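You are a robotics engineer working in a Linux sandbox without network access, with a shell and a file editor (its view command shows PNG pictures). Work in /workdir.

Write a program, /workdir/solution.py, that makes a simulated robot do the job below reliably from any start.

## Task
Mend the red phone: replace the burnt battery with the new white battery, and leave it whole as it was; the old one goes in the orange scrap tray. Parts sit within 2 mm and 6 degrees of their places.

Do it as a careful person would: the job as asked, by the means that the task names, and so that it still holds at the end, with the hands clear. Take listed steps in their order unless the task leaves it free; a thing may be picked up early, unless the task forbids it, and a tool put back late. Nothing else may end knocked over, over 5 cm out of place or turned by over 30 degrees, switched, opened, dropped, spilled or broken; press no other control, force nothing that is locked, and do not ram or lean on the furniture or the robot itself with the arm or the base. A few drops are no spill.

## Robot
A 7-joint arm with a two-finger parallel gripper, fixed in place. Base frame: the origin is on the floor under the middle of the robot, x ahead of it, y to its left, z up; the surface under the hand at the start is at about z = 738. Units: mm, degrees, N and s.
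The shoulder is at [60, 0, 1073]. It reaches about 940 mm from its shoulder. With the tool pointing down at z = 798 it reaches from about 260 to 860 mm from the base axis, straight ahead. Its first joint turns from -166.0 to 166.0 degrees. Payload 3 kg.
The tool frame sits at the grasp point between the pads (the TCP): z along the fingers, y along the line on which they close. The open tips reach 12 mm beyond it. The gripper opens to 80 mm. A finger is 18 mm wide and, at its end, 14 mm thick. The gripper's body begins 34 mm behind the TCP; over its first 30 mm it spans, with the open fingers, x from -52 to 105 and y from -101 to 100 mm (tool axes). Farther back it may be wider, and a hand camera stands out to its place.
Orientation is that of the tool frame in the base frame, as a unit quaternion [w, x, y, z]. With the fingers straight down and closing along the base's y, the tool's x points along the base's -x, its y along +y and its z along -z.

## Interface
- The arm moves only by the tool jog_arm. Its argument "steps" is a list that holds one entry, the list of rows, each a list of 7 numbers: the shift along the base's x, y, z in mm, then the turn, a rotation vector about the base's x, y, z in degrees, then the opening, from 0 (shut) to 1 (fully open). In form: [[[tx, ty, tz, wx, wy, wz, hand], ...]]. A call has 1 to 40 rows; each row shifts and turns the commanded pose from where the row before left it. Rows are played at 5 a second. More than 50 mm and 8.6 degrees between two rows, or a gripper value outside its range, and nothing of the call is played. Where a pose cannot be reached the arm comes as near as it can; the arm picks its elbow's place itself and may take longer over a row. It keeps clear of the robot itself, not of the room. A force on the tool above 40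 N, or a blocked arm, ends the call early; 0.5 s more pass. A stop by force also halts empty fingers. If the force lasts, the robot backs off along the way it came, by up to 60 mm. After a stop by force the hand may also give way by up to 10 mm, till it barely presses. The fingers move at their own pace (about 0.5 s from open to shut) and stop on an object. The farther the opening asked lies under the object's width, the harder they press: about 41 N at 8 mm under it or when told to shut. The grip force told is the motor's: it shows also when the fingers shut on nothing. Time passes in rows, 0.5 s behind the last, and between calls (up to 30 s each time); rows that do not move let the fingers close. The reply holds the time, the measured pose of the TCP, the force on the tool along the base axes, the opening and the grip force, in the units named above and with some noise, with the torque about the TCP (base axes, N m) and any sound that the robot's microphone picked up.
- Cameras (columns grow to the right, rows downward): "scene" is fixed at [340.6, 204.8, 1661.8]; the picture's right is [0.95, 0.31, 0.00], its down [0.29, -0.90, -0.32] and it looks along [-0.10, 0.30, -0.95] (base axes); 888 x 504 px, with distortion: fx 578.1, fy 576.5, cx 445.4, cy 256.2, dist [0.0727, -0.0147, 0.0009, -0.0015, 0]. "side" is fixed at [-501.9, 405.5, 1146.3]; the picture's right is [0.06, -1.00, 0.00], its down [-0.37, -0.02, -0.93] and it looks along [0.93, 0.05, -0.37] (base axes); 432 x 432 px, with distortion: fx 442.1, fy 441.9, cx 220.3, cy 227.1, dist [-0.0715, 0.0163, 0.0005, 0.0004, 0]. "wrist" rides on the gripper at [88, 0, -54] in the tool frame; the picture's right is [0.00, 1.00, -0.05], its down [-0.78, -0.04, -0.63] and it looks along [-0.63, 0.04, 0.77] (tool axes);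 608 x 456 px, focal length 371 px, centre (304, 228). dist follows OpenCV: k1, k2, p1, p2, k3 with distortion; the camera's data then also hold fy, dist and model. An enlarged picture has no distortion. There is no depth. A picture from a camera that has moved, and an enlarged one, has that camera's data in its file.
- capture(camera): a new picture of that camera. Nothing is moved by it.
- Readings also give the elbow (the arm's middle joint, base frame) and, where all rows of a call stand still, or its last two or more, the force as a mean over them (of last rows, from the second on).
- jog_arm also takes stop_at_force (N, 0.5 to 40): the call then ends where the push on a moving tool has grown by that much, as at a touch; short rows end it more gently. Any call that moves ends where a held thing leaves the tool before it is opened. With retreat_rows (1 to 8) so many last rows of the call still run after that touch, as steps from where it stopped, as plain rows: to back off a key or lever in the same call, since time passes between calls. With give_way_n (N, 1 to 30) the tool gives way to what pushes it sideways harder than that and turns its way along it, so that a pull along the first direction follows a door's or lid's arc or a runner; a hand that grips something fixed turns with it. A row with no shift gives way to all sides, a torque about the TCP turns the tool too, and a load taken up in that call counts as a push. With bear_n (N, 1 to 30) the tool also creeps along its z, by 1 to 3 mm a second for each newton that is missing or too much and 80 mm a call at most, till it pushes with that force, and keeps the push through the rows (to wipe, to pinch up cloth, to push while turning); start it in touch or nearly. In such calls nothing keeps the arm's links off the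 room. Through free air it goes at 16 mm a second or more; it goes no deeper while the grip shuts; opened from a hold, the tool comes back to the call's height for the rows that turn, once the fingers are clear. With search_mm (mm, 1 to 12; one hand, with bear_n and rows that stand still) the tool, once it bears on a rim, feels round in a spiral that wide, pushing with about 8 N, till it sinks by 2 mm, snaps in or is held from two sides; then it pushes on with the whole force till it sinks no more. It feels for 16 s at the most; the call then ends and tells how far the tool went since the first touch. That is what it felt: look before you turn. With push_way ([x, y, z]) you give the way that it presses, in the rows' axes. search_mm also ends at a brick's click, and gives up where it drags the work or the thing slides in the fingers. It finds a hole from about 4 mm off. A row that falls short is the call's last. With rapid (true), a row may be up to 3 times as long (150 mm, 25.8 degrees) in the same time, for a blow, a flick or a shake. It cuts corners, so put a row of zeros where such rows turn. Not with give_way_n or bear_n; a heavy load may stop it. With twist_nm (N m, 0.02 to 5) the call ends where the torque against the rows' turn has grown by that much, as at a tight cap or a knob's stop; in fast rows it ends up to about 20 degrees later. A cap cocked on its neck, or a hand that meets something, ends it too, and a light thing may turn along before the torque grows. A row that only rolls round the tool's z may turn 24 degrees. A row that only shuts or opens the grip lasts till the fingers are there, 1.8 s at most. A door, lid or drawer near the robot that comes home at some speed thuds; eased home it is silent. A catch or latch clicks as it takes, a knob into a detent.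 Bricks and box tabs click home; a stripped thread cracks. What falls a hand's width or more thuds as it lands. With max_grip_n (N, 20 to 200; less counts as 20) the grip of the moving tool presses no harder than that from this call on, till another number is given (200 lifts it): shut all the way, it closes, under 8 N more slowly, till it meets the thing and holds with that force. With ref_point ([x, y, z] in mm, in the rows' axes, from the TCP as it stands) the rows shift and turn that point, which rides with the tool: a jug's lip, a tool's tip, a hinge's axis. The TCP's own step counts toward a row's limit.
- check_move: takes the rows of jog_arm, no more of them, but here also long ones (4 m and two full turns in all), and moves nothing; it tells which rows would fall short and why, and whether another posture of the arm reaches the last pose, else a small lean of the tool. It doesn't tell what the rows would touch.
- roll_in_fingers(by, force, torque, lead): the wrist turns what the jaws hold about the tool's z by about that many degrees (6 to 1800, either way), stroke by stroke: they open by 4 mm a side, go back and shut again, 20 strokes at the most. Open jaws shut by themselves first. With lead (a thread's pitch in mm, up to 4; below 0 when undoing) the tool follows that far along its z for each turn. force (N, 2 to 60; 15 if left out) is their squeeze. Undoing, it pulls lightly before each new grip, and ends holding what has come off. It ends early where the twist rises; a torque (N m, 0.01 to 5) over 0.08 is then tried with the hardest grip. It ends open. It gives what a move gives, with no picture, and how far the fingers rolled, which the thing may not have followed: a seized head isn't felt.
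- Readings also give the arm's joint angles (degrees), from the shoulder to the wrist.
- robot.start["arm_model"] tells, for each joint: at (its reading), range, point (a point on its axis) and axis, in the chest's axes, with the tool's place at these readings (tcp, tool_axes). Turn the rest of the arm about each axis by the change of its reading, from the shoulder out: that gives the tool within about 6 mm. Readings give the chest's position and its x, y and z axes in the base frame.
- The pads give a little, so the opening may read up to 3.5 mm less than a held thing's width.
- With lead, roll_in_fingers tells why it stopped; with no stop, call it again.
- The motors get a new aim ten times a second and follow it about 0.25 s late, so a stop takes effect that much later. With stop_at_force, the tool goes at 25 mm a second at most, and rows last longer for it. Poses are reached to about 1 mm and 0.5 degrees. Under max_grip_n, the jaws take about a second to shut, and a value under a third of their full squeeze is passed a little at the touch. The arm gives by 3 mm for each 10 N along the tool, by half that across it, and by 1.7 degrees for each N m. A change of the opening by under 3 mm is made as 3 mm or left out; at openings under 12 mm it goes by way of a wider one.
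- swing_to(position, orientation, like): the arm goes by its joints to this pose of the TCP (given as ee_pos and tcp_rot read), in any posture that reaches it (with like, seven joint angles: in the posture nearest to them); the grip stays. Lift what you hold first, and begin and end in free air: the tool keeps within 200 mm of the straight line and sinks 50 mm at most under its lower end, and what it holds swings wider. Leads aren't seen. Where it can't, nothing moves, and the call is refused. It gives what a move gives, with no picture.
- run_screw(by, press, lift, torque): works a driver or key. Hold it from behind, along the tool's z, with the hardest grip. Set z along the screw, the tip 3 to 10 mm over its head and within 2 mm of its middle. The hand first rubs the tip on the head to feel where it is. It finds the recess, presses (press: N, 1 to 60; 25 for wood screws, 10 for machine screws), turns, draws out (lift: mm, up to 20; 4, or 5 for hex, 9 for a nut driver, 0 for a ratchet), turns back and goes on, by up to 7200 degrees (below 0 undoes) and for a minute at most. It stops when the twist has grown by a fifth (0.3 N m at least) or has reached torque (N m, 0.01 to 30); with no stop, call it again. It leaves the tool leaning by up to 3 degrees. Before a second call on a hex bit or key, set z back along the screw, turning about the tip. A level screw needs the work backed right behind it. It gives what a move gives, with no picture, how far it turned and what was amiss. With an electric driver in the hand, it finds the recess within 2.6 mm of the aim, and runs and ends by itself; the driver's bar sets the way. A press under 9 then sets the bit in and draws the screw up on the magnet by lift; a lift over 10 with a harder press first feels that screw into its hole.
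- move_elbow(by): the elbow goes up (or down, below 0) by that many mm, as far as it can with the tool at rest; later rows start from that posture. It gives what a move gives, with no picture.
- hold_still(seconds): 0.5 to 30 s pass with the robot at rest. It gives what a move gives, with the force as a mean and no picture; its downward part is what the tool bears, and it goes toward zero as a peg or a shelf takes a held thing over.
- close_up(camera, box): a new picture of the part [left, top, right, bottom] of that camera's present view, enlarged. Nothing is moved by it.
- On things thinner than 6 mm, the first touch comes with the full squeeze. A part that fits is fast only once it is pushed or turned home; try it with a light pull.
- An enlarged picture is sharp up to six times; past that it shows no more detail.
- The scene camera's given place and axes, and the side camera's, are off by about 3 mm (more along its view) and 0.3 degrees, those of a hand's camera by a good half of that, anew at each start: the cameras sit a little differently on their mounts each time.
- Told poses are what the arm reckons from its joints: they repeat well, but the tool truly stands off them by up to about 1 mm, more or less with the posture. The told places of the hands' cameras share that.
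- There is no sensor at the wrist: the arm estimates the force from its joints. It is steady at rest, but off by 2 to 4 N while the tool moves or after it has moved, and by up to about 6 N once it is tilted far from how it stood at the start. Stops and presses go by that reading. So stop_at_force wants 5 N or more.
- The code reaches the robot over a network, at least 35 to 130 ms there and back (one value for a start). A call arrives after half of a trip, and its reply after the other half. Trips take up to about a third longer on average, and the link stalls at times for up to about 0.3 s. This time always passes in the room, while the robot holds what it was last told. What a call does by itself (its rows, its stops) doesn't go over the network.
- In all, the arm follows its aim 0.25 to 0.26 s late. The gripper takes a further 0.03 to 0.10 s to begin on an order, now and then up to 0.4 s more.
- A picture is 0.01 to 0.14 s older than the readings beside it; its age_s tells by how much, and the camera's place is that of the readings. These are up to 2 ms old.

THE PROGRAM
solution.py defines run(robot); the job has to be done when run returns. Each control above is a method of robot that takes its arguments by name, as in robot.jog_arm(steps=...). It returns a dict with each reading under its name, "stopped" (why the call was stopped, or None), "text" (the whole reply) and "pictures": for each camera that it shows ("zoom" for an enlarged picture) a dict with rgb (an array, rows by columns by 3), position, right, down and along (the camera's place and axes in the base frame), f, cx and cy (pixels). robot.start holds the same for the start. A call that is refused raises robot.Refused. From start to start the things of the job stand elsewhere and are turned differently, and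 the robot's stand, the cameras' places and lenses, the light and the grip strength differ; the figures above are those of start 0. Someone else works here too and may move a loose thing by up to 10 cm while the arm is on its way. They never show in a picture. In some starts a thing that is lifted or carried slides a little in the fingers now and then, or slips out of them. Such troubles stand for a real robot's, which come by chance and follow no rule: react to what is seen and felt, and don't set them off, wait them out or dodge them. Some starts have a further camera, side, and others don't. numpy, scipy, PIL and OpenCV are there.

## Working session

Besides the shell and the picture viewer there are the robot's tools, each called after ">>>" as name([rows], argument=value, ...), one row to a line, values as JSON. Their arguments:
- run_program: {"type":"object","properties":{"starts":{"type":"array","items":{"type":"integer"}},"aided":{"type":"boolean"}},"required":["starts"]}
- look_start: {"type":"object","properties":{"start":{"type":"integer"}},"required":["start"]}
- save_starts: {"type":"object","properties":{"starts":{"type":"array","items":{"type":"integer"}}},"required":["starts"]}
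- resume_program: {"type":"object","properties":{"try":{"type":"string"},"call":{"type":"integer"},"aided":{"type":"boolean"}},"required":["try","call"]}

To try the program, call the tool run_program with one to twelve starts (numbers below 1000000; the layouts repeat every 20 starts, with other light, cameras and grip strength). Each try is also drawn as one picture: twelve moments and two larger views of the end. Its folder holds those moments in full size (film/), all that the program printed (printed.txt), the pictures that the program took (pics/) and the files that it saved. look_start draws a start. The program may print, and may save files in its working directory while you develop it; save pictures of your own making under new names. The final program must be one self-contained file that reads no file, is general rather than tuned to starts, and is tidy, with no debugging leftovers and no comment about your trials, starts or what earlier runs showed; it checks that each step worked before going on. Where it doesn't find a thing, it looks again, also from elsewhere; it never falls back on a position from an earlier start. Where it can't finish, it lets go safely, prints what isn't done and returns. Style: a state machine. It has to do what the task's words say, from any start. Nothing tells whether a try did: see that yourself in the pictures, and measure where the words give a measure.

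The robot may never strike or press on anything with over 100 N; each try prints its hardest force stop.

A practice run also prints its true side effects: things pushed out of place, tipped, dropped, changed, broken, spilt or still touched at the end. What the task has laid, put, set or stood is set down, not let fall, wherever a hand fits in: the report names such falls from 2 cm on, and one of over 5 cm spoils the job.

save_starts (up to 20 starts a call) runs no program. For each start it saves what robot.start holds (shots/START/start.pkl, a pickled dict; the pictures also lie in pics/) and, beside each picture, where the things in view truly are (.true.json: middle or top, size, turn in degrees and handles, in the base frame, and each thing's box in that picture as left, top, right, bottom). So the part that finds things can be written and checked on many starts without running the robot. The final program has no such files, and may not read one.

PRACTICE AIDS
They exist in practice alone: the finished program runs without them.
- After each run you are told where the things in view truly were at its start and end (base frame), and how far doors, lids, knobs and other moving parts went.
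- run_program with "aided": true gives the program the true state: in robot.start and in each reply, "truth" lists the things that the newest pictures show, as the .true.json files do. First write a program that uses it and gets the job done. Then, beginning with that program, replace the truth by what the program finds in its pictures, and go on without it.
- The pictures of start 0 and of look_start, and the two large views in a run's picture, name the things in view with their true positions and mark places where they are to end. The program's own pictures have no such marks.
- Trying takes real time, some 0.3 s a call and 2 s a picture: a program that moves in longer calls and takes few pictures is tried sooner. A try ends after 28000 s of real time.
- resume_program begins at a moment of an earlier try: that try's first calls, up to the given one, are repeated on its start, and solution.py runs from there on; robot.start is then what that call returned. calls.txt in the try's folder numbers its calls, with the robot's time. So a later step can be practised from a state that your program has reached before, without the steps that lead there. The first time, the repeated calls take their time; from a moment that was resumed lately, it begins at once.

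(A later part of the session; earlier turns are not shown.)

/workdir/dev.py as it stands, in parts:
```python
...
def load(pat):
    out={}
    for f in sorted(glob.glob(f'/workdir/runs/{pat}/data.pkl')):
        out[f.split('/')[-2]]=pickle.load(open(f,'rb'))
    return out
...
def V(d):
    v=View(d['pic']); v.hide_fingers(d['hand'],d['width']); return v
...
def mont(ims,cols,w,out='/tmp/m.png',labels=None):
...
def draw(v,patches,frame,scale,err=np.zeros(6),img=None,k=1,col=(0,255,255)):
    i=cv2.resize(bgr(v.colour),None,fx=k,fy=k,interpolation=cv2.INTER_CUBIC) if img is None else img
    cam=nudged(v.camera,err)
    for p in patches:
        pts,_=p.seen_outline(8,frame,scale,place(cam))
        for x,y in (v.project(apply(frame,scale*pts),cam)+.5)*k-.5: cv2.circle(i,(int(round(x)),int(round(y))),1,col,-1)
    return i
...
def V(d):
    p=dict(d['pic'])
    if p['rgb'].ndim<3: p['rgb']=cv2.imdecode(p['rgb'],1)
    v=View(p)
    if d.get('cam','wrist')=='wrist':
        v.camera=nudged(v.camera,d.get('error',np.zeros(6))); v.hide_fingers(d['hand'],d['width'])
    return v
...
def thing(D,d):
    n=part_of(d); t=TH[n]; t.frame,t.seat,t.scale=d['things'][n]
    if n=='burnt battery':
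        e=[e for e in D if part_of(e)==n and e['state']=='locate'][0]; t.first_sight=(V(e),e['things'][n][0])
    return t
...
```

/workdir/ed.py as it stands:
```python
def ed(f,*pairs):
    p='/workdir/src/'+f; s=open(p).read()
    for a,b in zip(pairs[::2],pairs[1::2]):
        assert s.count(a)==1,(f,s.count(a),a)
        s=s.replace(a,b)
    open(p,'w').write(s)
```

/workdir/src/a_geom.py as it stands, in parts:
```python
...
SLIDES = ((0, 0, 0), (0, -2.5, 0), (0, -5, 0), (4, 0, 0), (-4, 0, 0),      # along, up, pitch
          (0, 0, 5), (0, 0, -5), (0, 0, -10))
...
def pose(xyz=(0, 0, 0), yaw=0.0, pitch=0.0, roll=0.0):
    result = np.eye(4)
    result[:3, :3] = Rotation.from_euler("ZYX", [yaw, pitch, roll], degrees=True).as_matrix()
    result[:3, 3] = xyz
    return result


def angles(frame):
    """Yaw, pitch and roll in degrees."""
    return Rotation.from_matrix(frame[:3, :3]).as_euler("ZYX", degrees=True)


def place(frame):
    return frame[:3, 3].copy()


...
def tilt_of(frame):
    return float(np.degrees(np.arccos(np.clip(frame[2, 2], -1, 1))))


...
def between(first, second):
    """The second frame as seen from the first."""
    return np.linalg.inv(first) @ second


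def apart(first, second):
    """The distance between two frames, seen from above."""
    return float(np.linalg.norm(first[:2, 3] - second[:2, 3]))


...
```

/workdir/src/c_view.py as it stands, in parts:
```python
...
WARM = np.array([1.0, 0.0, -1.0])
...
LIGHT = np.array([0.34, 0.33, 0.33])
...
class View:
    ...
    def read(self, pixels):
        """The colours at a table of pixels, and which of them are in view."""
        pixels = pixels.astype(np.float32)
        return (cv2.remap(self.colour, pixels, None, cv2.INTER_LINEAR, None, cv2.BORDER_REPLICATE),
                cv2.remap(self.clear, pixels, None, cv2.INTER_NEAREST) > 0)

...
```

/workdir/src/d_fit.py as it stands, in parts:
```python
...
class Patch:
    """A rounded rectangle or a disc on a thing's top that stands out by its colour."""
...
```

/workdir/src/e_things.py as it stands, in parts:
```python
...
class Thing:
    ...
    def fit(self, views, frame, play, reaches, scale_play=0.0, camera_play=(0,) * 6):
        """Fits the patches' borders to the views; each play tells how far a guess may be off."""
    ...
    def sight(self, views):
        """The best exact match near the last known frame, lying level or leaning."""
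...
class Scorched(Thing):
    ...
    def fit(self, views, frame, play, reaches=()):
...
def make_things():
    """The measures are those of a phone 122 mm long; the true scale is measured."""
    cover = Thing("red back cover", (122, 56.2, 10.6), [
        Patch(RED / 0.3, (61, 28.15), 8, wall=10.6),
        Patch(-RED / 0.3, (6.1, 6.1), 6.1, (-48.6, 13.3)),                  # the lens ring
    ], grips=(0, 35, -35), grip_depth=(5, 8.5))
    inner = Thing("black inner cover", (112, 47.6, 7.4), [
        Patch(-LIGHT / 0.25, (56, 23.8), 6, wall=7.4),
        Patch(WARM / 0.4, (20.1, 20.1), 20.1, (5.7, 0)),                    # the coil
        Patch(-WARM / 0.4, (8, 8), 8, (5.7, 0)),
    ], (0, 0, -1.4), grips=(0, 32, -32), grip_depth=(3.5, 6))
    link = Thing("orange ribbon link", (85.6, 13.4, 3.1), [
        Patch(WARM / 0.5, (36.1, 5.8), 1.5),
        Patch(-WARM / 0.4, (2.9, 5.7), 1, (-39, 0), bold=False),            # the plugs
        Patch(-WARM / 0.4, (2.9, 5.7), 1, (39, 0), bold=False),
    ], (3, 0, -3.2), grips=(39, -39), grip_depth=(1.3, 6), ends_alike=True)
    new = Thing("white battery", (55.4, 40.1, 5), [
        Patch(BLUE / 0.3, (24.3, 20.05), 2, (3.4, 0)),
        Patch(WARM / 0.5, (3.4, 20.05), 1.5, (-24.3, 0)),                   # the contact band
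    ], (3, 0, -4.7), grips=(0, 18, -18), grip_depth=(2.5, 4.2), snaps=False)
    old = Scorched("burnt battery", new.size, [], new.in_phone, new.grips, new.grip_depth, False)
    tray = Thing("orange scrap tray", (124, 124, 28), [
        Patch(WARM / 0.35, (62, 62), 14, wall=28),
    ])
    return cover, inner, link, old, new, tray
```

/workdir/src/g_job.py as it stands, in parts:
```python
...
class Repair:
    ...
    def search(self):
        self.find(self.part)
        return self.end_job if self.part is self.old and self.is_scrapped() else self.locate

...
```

View /tmp/m.png

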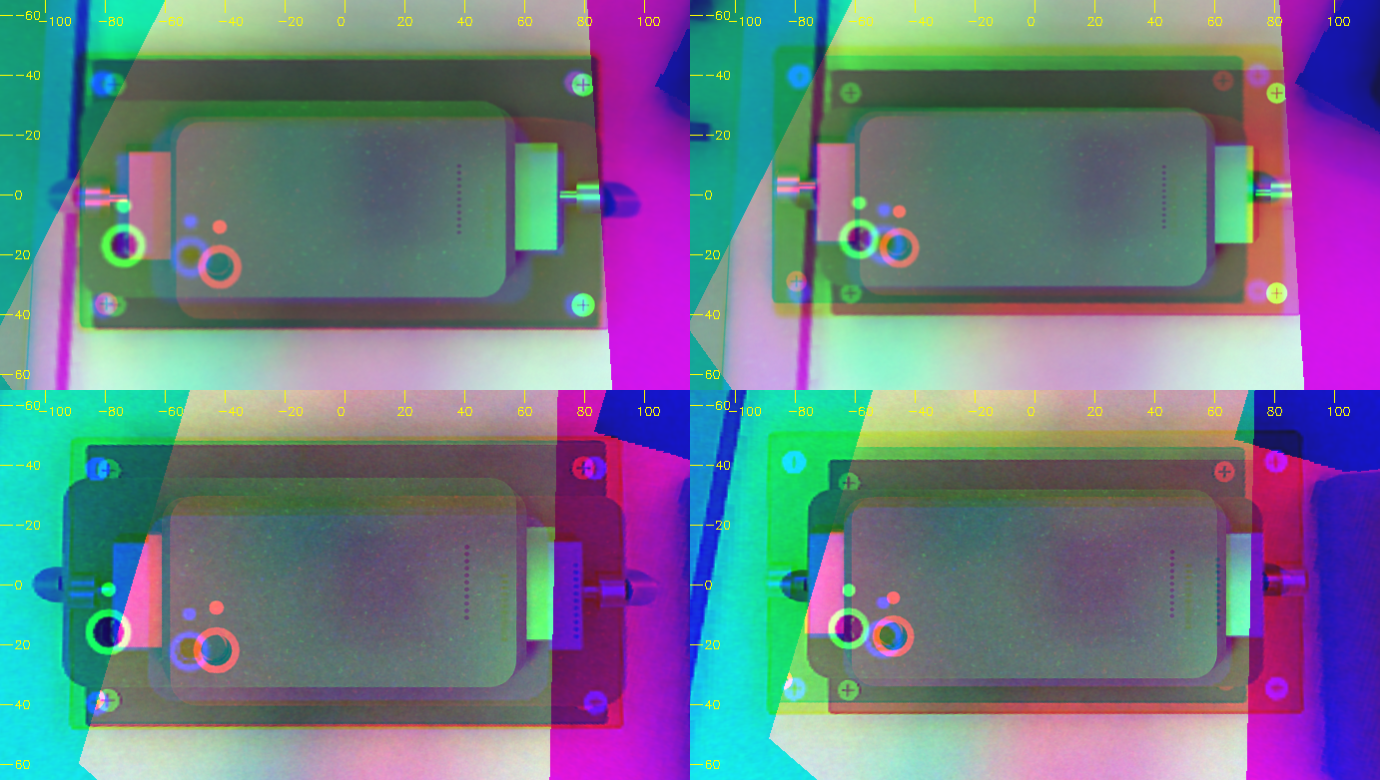

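```bash
cd /workdir && sed -n '/KEPT 273/,$p' runs/036_start119/log.txt | sed -n '/^locate/,$p' | cut -c1-92 | tr -s ' ' | sed -n '2,34p;96,112p'; grep -n "40 N" -B4 runs/036_start118/log.txt | cut -c1-130 | tr -s ' '
```

```text
 277 542.9 [-151.9 -63.9 21.6][-156. 0.3 0.5] F [ 1. -0.6 -0.1] w 79.7 0.2 J33
 278 PIC 56 T[-152.7 -65.3 -19.2][24.5 0. 0. ] tilt 0 
 279 544.4 [-137.7 -94.7 21.7][-156. 0.3 0.5] F [0.5 0.3 0.3] w 79.7 0.0 J29,28
 280 PIC 57 T[-152.7 -65.3 -19.2][24.5 0. 0. ] tilt 0 
 sight battery 0.97 [-153.2 -65.4 -19.2][23.9 -0.2 0.1] s 1.043 0.1s
 281 546.1 [-153.1 -65.3 21.6][-156.1 0.4 0.1] F [0.5 0.8 0.5] w 0.0 23.4 J33,27
 282 550.9 [-153. -65.2 -19.3][-156.1 0.2 0.1] F [ 0.4 -0.6 0.5] w 0.0 23.7 J38
 283 552.0 [-153. -65.1 -19.5][-156.1 0.3 -0. ] F [ 0.4 -2.3 4.8] w 0.0 23.0 J38
grip white battery
 284 553.3 [-153. -65.2 -16.2][-156.1 0.2 0.1] F [ 0. 0. -0.3] w 0.0 22.9 J38
 285 554.9 [-153. -65.1 -16.1][-156.1 0.4 0.1] F [ 0.1 0. -0.3] w 49.7 0.2 J38
 286 557.9 [-152.8 -65.2 -24. ][-156.1 0.4 0.1] F [ 1. -0.1 0.1] w 49.7 0.0 J39
 287 559.6 [-152.8 -65. -23.9][-156.1 0.4 0.1] F [ 1. -0.1 0. ] w 40.3 29.9 J3
lift white battery
 288 563.0 [-153. -64.9 -8. ][-156.1 0.4 0.1] F [ 0.1 -1.1 -1.5] w 40.3 29.8 J3
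 289 PIC 58 T[-153.3 -64.5 -3.2][24.5 0. 0. ] tilt 0 
 check_hold [-3.5 -0.1 6.5][-179.9 5.2 0.2] True 0.4s
 290 565.0 [-153.1 -65.1 13.5][-156.1 0.2 0.1] F [ 0.5 -0.1 -0.4] w 40.3 29.9 J3
insert white battery
 291 567.2 [ 0.5 0.3 12.2][179.8 5.3 0.6] F [-0.1 -0.3 -0.4] w 40.3 30.1 J31,19,-50 
 292 PIC 59 T[ 0.7 0.4 18.8][0.5 0. 0. ] tilt 5 
 check_hold [-3.5 0. 6.9][-179.9 5.2 0.3] True 0.5s
 293 569.0 [ 0.3 0.3 12.2][179.8 5.3 0.6] F [-0.2 -0.4 -0.3] w 40.3 30.0 J31,19,-50 
 294 571.1 [-0.4 0.9 -5.2][179.9 5.3 0.6] F [ 0. -0.2 1. ] w 40.3 29.8 J34,18,-49 
 295 572.3 [ 0.5 0.7 -5. ][179.8 5.2 0.5] F [0.4 0.6 3.7] w 40.3 29.4 J33,18,-49 
 lay white battery 6.7 0.0s
 296 573.5 [0.7 0.2 1.7][179.8 5.3 0.7] F [1. 0.1 0.1] w 40.3 30.1 J32,18,-49 
 297 574.7 [ 0.6 0.2 -0.6][179.8 5.3 0.6] F [ 1.2 -0.7 0.6] w 40.3 29.6 J33,18,-49 
 298 576.0 [ 1.7 0.3 -0.6][179.8 5.3 0.6] F [ 1.4 -1. 0.7] w 40.3 29.4 J33,18,-49 
 299 577.4 [ 1.1 1. -5. ][179.8 5.2 0.6] F [ 1.2 -0.1 1.3] w 40.3 29.5 J34,18,-49 
 300 578.6 [ 1.1 0.3 -5.1][179.8 5.2 0.5] F [1.3 0.3 3.1] w 40.3 29.8 J33,18,-49 
 lay white battery 6.6 0.0s
 301 579.8 [1.7 0.3 1.8][179.8 5.3 0.7] F [0.3 0. 0.3] w 40.3 30.6 J32,18,-49 
 354 647.0 [ 3. 0.3 -3.2][179.8 0.1 0.1] F [ 0.9 -0.1 0.2] w 0.0 23.6 J33,22,-53 
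 355 648.5 [ 3. 0.5 -3.3][179.8 0.1 0.1] F [ 0.7 -1.4 4.8] w 0.0 22.8 J33,21,-53 
 356 649.7 [ 3. 0.5 -3.4][179.8 0.1 0.1] F [ 0.2 -2.9 7.5] w 0.0 23.6 J33,22,-53 
 357 651.0 [ 3. 0.5 -3.4][179.8 0. 0. ] F [-0.8 -0.2 8.7] w 0.0 23.5 J33,22,-53 
 358 652.2 [ 3. 0.5 -3.4][179.8 -0.1 0. ] F [-1.1 -1.2 11.2] w 0.0 23.2 J33,22,-53 
 359 653.4 [ 3. 0.5 -3.4][179.8 -0.1 0. ] F [-1.3 -2.2 13.5] w 0.0 23.3 J33,22,-53 
 360 654.6 [ 3. 0.5 -3.4][179.8 -0. -0.1] F [ 0.3 -4.1 16. ] w 0.0 23.6 J33,22,-53 
 361 655.8 [ 3. 0.5 -3.5][179.8 -0.2 -0.2] F [-2.2 -5.1 20.5] w 0.0 23.3 J33,22,-53 
 362 657.0 [ 2.9 0.5 -3.5][179.8 -0.3 -0.2] F [-1.5 -3.4 21.9] w 0.0 23.4 J33,22,-53 
 363 658.2 [ 2.9 0.5 -3.5][179.8 -0.3 -0.2] F [-1.7 -4.3 24.2] w 0.0 23.8 J33,22,-53 
 364 659.5 [ 2.9 0.5 -3.5][179.8 -0.4 -0.4] F [-1. -2.6 25.5] w 0.0 23.0 J33,22,-53 
 365 660.7 [ 2.9 0.5 -3.5][179.8 -0.4 -0.4] F [-1.3 -3.5 27.9] w 0.0 23.0 J33,22,-53 
 366 661.9 [ 3. 0.5 -3.5][179.8 -0.5 -0.3] F [-2. -5.3 32.7] w 0.0 23.7 J33,22,-53 
 367 664.3 [ 4. -1.8 -3.3][179.8 0. 0.1] F [ 0.3 0.3 -0.4] w 0.0 0.1 J33,22,-52 s
TROUBLE stopped in row 9: the force on the tool passed its limit at 40 N (the readings are f
white battery, press: stopped in row 9: the force on the tool passed its limit at 40 N (the 
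recover white battery
```

```bash
cd /workdir && cat > /tmp/a.py <<'E'
from dev import *
R=load('03[56]_*'); ims=[];lab=[]
for r,D in R.items():
  for k,d in enumerate(D):
    if d['held'] is None or d['state']!='lift': continue
    part=thing(D,d); v=V(d); held=d['held']; yaw,pitch,_=angles(held)
    sq=pose(place(held)*(1,0,1),180*round(yaw/180),pitch)
    G=[held]+[pose((x,0,z),pitch=p)@sq for x,z,p in SLIDES]
    M=[part.fit([v],d['hand']@g,(2,.5,2,1,1.5,.7),(2.5,1.5,1,.7)) for g in G]
    m=max(M,key=lambda e:e.score+.03*(e is M[0])); o=between(d['hand']@held,m.frame)
    if np.abs(place(o)).max()>1.3 or tilt_of(o)>2.5 or M[0].score<.7:
        print(r[-3:],k,part.name,[round(float(e.score),2) for e in M],place(o),angles(o),round(yaw))
        i=draw(v,part.patches,M[0].frame,part.scale,k=2); i=draw(v,part.patches,m.frame,part.scale,img=i,k=2,col=(255,0,255)); ims.append(i[250:,250:1000]); lab.append(r[-3:]+' %d'%k)
mont(ims[:8],4,420,labels=lab)
E
python3 -c "exec(open('/tmp/a.py').read())"
```

```text
100 17 orange ribbon link [0.98, 0.98, 0.98, 0.98, 0.98, 0.56, 0.98, 0.98, 0.98] [-0.4  0.6  1.4] [-0.3  1.9  0.4] 0
103 17 orange ribbon link [0.98, 0.98, 0.98, 0.73, 0.98, 0.42, 0.97, 0.98, 0.98] [-0.5  0.5  1.8] [0.2 1.5 0.2] 0
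107 27 white battery [0.81, 0.79, 0.81, 0.33, 1.0, 0.81, 1.0, 0.81, 0.3] [-1.5  0.3 -0.3] [-0.3 -3.7  0.2] 180
108 17 orange ribbon link [0.95, 0.95, 0.95, 0.96, 0.91, 0.47, 0.95, 0.95, 0.95] [-0.7  0.2  1.7] [-0.1  2.  -0. ] 0
109 17 orange ribbon link [0.96, 0.96, 0.96, 0.74, 0.32, 0.96, 0.96, 0.96, 0.96] [-0.2 -0.   1.4] [-0.1  2.1 -0. ] 0
110 17 orange ribbon link [0.96, 0.96, 0.96, 0.97, 0.33, 0.31, 0.96, 0.97, 0.97] [-0.3  0.5  1.4] [-0.1  1.5  0. ] 0
111 17 orange ribbon link [0.97, 0.97, 0.97, 0.93, 0.24, 0.4, 0.97, 0.97, 0.97] [-0.7 -0.2  1.4] [0.2 1.8 0.3] 0
119 28 black inner cover [0.83, 0.83, 0.3, 0.15, 0.83, 0.27, 0.81, 0.83, 0.41] [-0.1  1.7  1. ] [-0.  -0.3  1.1] 180
119 32 orange ribbon link [0.95, 0.95, 0.95, 0.95, 0.89, 0.33, 0.95, 0.95, 0.96] [-0.4 -0.   1.7] [0.2 1.3 0.3] 0
119 42 orange ribbon link [0.95, 0.96, 0.96, 0.94, 0.34, 0.96, 0.96, 0.96, 0.96] [-2.1  0.2  0.3] [-0.5 -0.7 -2.4] 0
119 58 white battery [0.75, 0.75, 0.4, 0.4, 0.75, 0.61, 0.42, 0.79, 0.71] [4.  0.3 2.1] [0.1 4.8 0.1] -180
119 62 white battery [0.8, 0.8, 0.66, 0.36, 0.05, 0.4, 0.4, 0.8, 0.85] [ 3.3 -0.3  2. ] [-0.  10.2  0.1] -180
119 67 white battery [0.8, 0.8, 0.44, 0.37, 0.1, 0.44, 0.4, 0.79, 0.83] [ 3.1 -0.1  3. ] [ 0.2 10.1  0. ] 180
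119 72 white battery [0.8, 0.8, 0.42, 0.36, 0.1, 0.44, 0.4, 0.8, 0.84] [ 3.3 -0.1  3.1] [-0.   9.9 -0. ] -180
```

View /tmp/m.png

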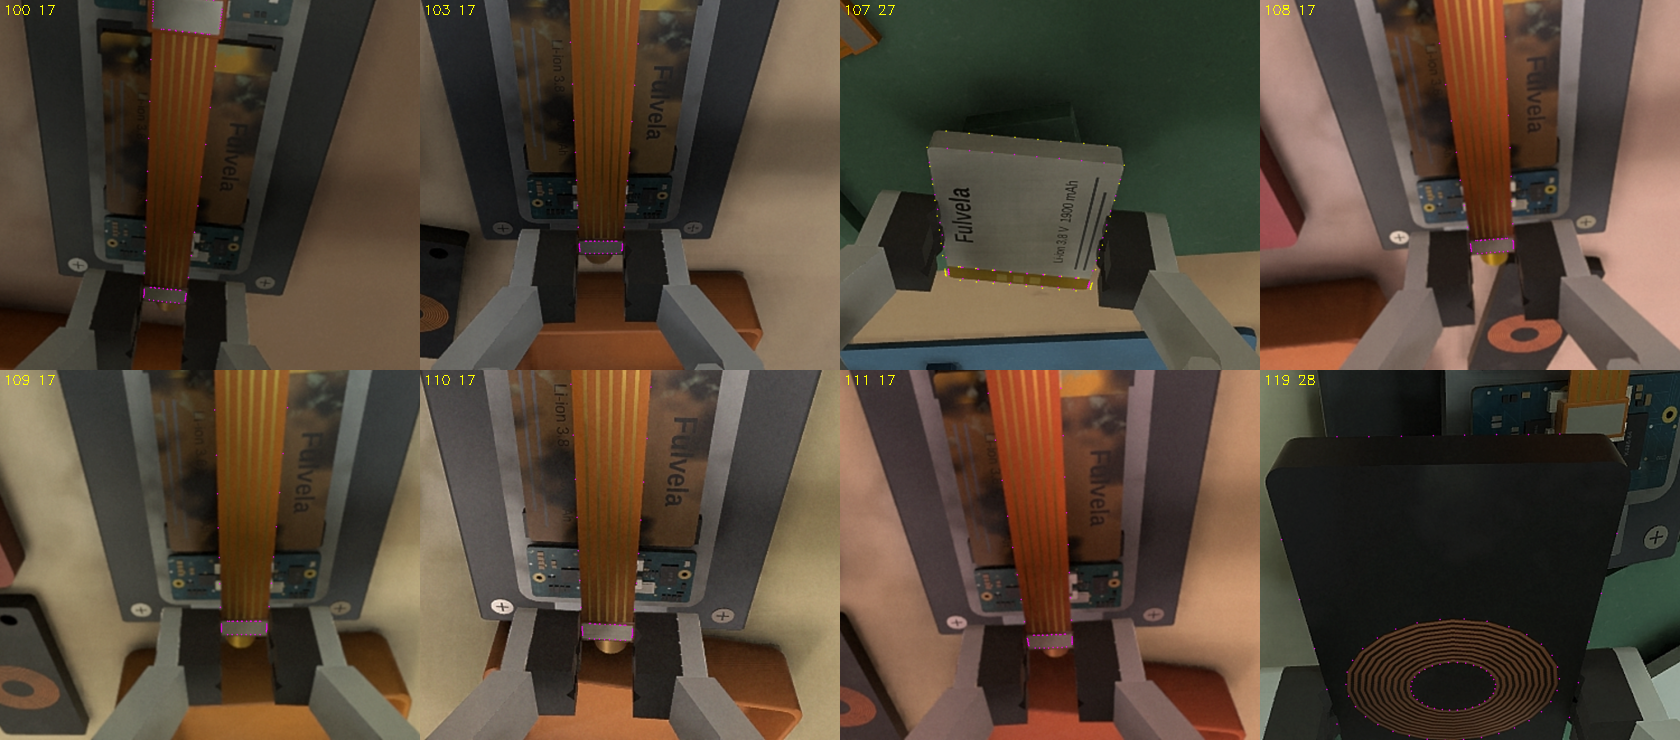

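```bash
cd /workdir && cat > /tmp/a.py <<'E'
from ed import ed
ed('e_things.py','''        Patch(WARM / 0.5, (3.4, 20.05), 1.5, (-24.3, 0)),                   # the contact band
''','''        Patch(WARM / 0.5, (3.4, 20.05), 1.5, (-24.3, 0)),                   # the contact band
        Patch(LIGHT / 0.3, (27.7, 20.05), 2, wall=5, bold=False),
''')
from dev import *
R=load('03[56]_*'); ims=[];lab=[]
for r,D in R.items():
  for k,d in enumerate(D):
    if d['held'] is None or d['part']!='white battery': continue
    if d['state']=='lift': held=d['held']
    part=thing(D,d); v=V(d); yaw,pitch,_=angles(held)
    sq=pose(place(held)*(1,0,1),180*round(yaw/180),pitch)
    G=[held]+[pose((x,0,z),pitch=p)@sq for x,z,p in SLIDES]
    M=[part.fit([v],d['hand']@g,(2,.5,2,1,1.5,.7),(2.5,1.5,1,.7)) for g in G]
    m=max(M,key=lambda e:e.score+.03*(e is M[0])); o=between(d['hand']@held,m.frame)
    other=[e.score for e in M if tilt_of(between(e.frame,m.frame))>2 or apart(e.frame,m.frame)>1.5]
    t=d['truth'].get(part.name)
    print(r[-3:],k,d['state'][0],round(yaw),'%.2f %.2f %.2f'%(M[0].score,m.score,max(other+[0])),place(o),angles(o)[1].round(1),t and t['tilt'])
E
python3 -c "exec(open('/tmp/a.py').read())" | tr -s ' '
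```

```text
100 31 l 0 0.77 0.77 0.25 [-0.2 -0.2 0.2] 0.4 1
100 32 i 0 0.98 0.98 0.37 [-0. 0.2 0.6] 0.0 1
101 32 l -180 0.83 0.83 0.57 [-0.3 -0.6 0.6] -0.0 0
101 33 i -180 0.91 0.91 0.61 [-0.3 -0.6 0.5] 0.1 0
102 27 l 0 0.75 0.75 0.28 [-0.3 -0.2 0.3] 0.3 0
102 31 l 180 0.84 0.84 0.63 [ 0.5 -1.2 -0.2] -0.2 11
102 32 i 180 0.93 0.93 0.71 [ 0.8 -1. 0.4] -0.3 0
103 27 l 180 0.84 0.84 0.63 [-0.6 0. -0.2] -0.1 0
103 28 i 180 0.83 0.83 0.57 [-0.8 0.3 -0. ] -0.0 0
104 55 l 180 0.99 0.99 0.83 [-0.3 -0.1 -0.4] -0.1 0
104 59 l 180 0.99 0.99 0.69 [ 0.1 0.4 -0.2] -0.1 0
104 60 i 180 1.00 1.00 0.69 [ 0.1 0.6 -0.4] -0.2 0
105 28 l -180 0.84 0.84 0.60 [-0.4 0.3 -0.3] 0.2 0
105 29 i -180 0.85 0.85 0.60 [-0.6 0.5 -0.1] 0.2 0
106 27 l -180 0.93 0.93 0.61 [-0.1 0.4 -0.7] -0.1 0
106 28 i -180 0.89 0.89 0.61 [-0.3 0.3 -1. ] -0.0 0
107 27 l 180 0.59 0.84 0.59 [-1.7 0.3 -0.4] -3.7 0
107 28 i 180 0.58 0.84 0.58 [-1.9 0.2 -0.5] -3.6 0
108 27 l 0 0.74 0.74 0.73 [ 0.7 -0.3 -0.4] 1.7 0
108 28 i 0 0.88 0.88 0.72 [ 0.9 -0.1 0.5] -0.2 2
109 27 l 0 0.75 0.75 0.22 [ 0.1 0.1 -0.5] 1.1 0
109 28 i 0 0.98 0.98 0.75 [-0.3 0.2 -0.1] 0.0 1
110 27 l 0 0.80 0.80 0.29 [0.5 0.1 0.2] 0.1 0
110 28 i 0 0.97 0.97 0.36 [ 0.6 -0.2 0.1] -0.1 0
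111 27 l 0 0.74 0.74 0.72 [0.1 0.4 0.1] 1.1 0
111 28 i 0 0.97 0.97 0.41 [0.2 0.3 0.5] -0.3 1
119 54 l -180 1.00 1.00 0.57 [-0.8 0.5 0.5] 1.4 0
119 58 l -180 1.00 1.00 0.55 [-0.3 0.2 1.3] 1.5 0
119 59 i -180 1.00 1.00 0.56 [-0.5 0.1 1.3] 1.4 5
119 62 l -180 0.99 0.99 0.66 [-0.1 -0.2 0.2] 3.2 2
119 63 i -180 0.99 0.99 0.60 [-0.3 -0. 0.2] 3.2 8
119 64 p -180 0.99 0.99 0.61 [-0.3 -0.2 -0.1] 3.2 5
119 67 l 180 1.00 1.00 0.59 [-0.3 -0.1 0.7] 1.4 0
119 68 i 180 1.00 1.00 0.58 [-0.4 -0.4 0.7] 1.4 10
119 69 p 180 1.00 1.00 0.60 [-0.7 -0.4 1.1] 1.5 2
119 72 l -180 0.99 0.99 0.60 [-0.1 -0.1 0.9] 1.5 0
119 73 i -180 1.00 1.00 0.59 [-0. -0.1 0.9] 1.5 10
121 44 l 180 0.83 0.83 0.57 [0.4 0.2 0.7] 0.1 0
121 50 l 0 0.90 0.90 0.29 [ 0.4 -0.9 0.6] -0.3 12
121 51 i 0 0.97 0.97 0.44 [ 0.2 -0.8 -0.2] -1.6 2
121 52 p 0 0.84 0.84 0.47 [ 0.8 -0.7 -0.1] -1.8 1
121 55 l -180 0.83 0.83 0.56 [-0.9 -0.2 0.4] 0.0 0
121 56 i -180 0.88 0.88 0.63 [-0.4 -0.2 0.4] -0.0 0
```

```bash
cd /workdir && cat > /tmp/a.py <<'E'
from dev import *
import re,collections
R=load('03[56]_*'); out=collections.defaultdict(list)
for r,D in R.items():
    L=open(f'runs/{r}/log.txt').read().split('\n')
    for i,l in enumerate(L):
        if l.startswith('   sight'):
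            k=int(L[i-1].split()[2]); j=i
            while L[j].startswith(' '): j+=1
            if not L[j].startswith('grip'): continue
            d=D[k]; t=d['truth'].get(d['part'])
            if not t or t['tilt']>0: continue
            z=float(re.search(r'\[(.*?)\]',L[j-1])[1].split()[2]); zs=float(re.search(r'\[(.*?)\]',l)[1].split()[2])
            if d['part']=='white battery':
                m=thing(D,d).sight([V(D[k-1]),V(d)]); zs=between(d['things']['red back cover'][1],m.frame)[2,3]; out['wtilt'].append(tilt_of(m.frame)); out['wscore'].append(m.score*10)
            out[d['part']].append(z-zs)
for k,v in out.items(): print(k,np.sort(v))
E
python3 -c "exec(open('/tmp/a.py').read())" | tr -s ' '; for p in "white battery" "ribbon link" "inner cover" "back cover"; do echo $p; for f in runs/035*/log.txt; do awk '/^[a-z]/{s=$1} s=="insert" && /^   lay/' $f | grep "$p" | awk '{printf $(NF-1)" "}'; echo -n "| "; done; echo; done
```

```text
wtilt [0.1 0.1 0.1 0.1 0.2 0.2 0.2 0.3 0.3 0.3 0.3 0.4 0.4 0.5 0.5 0.6 0.6 0.6 0.7]
wscore [7.8 8.1 8.9 9. 9.1 9.2 9.4 9.4 9.5 9.5 9.5 9.5 9.5 9.5 9.6 9.6 9.6 9.6 9.7]
white battery [-0.8 -0.7 -0.6 -0.5 -0.4 -0.4 -0.3 -0.3 -0.3 -0.3 -0.3 -0.1 -0. -0. 0.1 0.1 0.2 0.3 0.4]
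orange ribbon link [-0.5 -0.3 -0.2 0.1 0.2 0.3 0.3 0.4 0.4 0.5 0.6 0.6 0.6 0.7 1. 3.2]
black inner cover [-0.6 -0.5 -0.4 -0.4 -0.3 -0.3 -0.3 -0.3 -0.3 -0.2 -0.2 -0.2 -0.2 -0.1 0. 0. 0. 0.1 0.1 0.1 0.2 0.2 0.3 0.3 0.5]
red back cover [-0.2 -0.1 -0.1 -0.1 0. 0. 0. 0.1 0.1 0.1 0.1 0.1 0.2 0.2 0.2 0.3 0.3 0.3 0.4 0.4 0.7]
white battery
0.7 | 0.1 | 0.5 | 0.5 | -0.1 | 0.0 | -0.7 | -0.2 | 0.3 | -0.6 | 0.2 | -0.0 | 
ribbon link
1.1 | 1.8 | 0.5 | 1.0 | 0.8 | 1.0 | 0.7 | 1.3 | 2.2 | 0.9 | 2.4 | | 
inner cover
1.3 | 1.2 | 1.5 | 1.4 | 0.5 | 1.2 | 1.6 | 1.1 | 1.2 | 1.4 | 1.4 | | 
back cover
1.8 | 0.9 | 0.9 | 0.7 | 0.4 | 0.8 | 0.9 | 0.8 | 1.3 | 0.8 | 1.2 | | 
```

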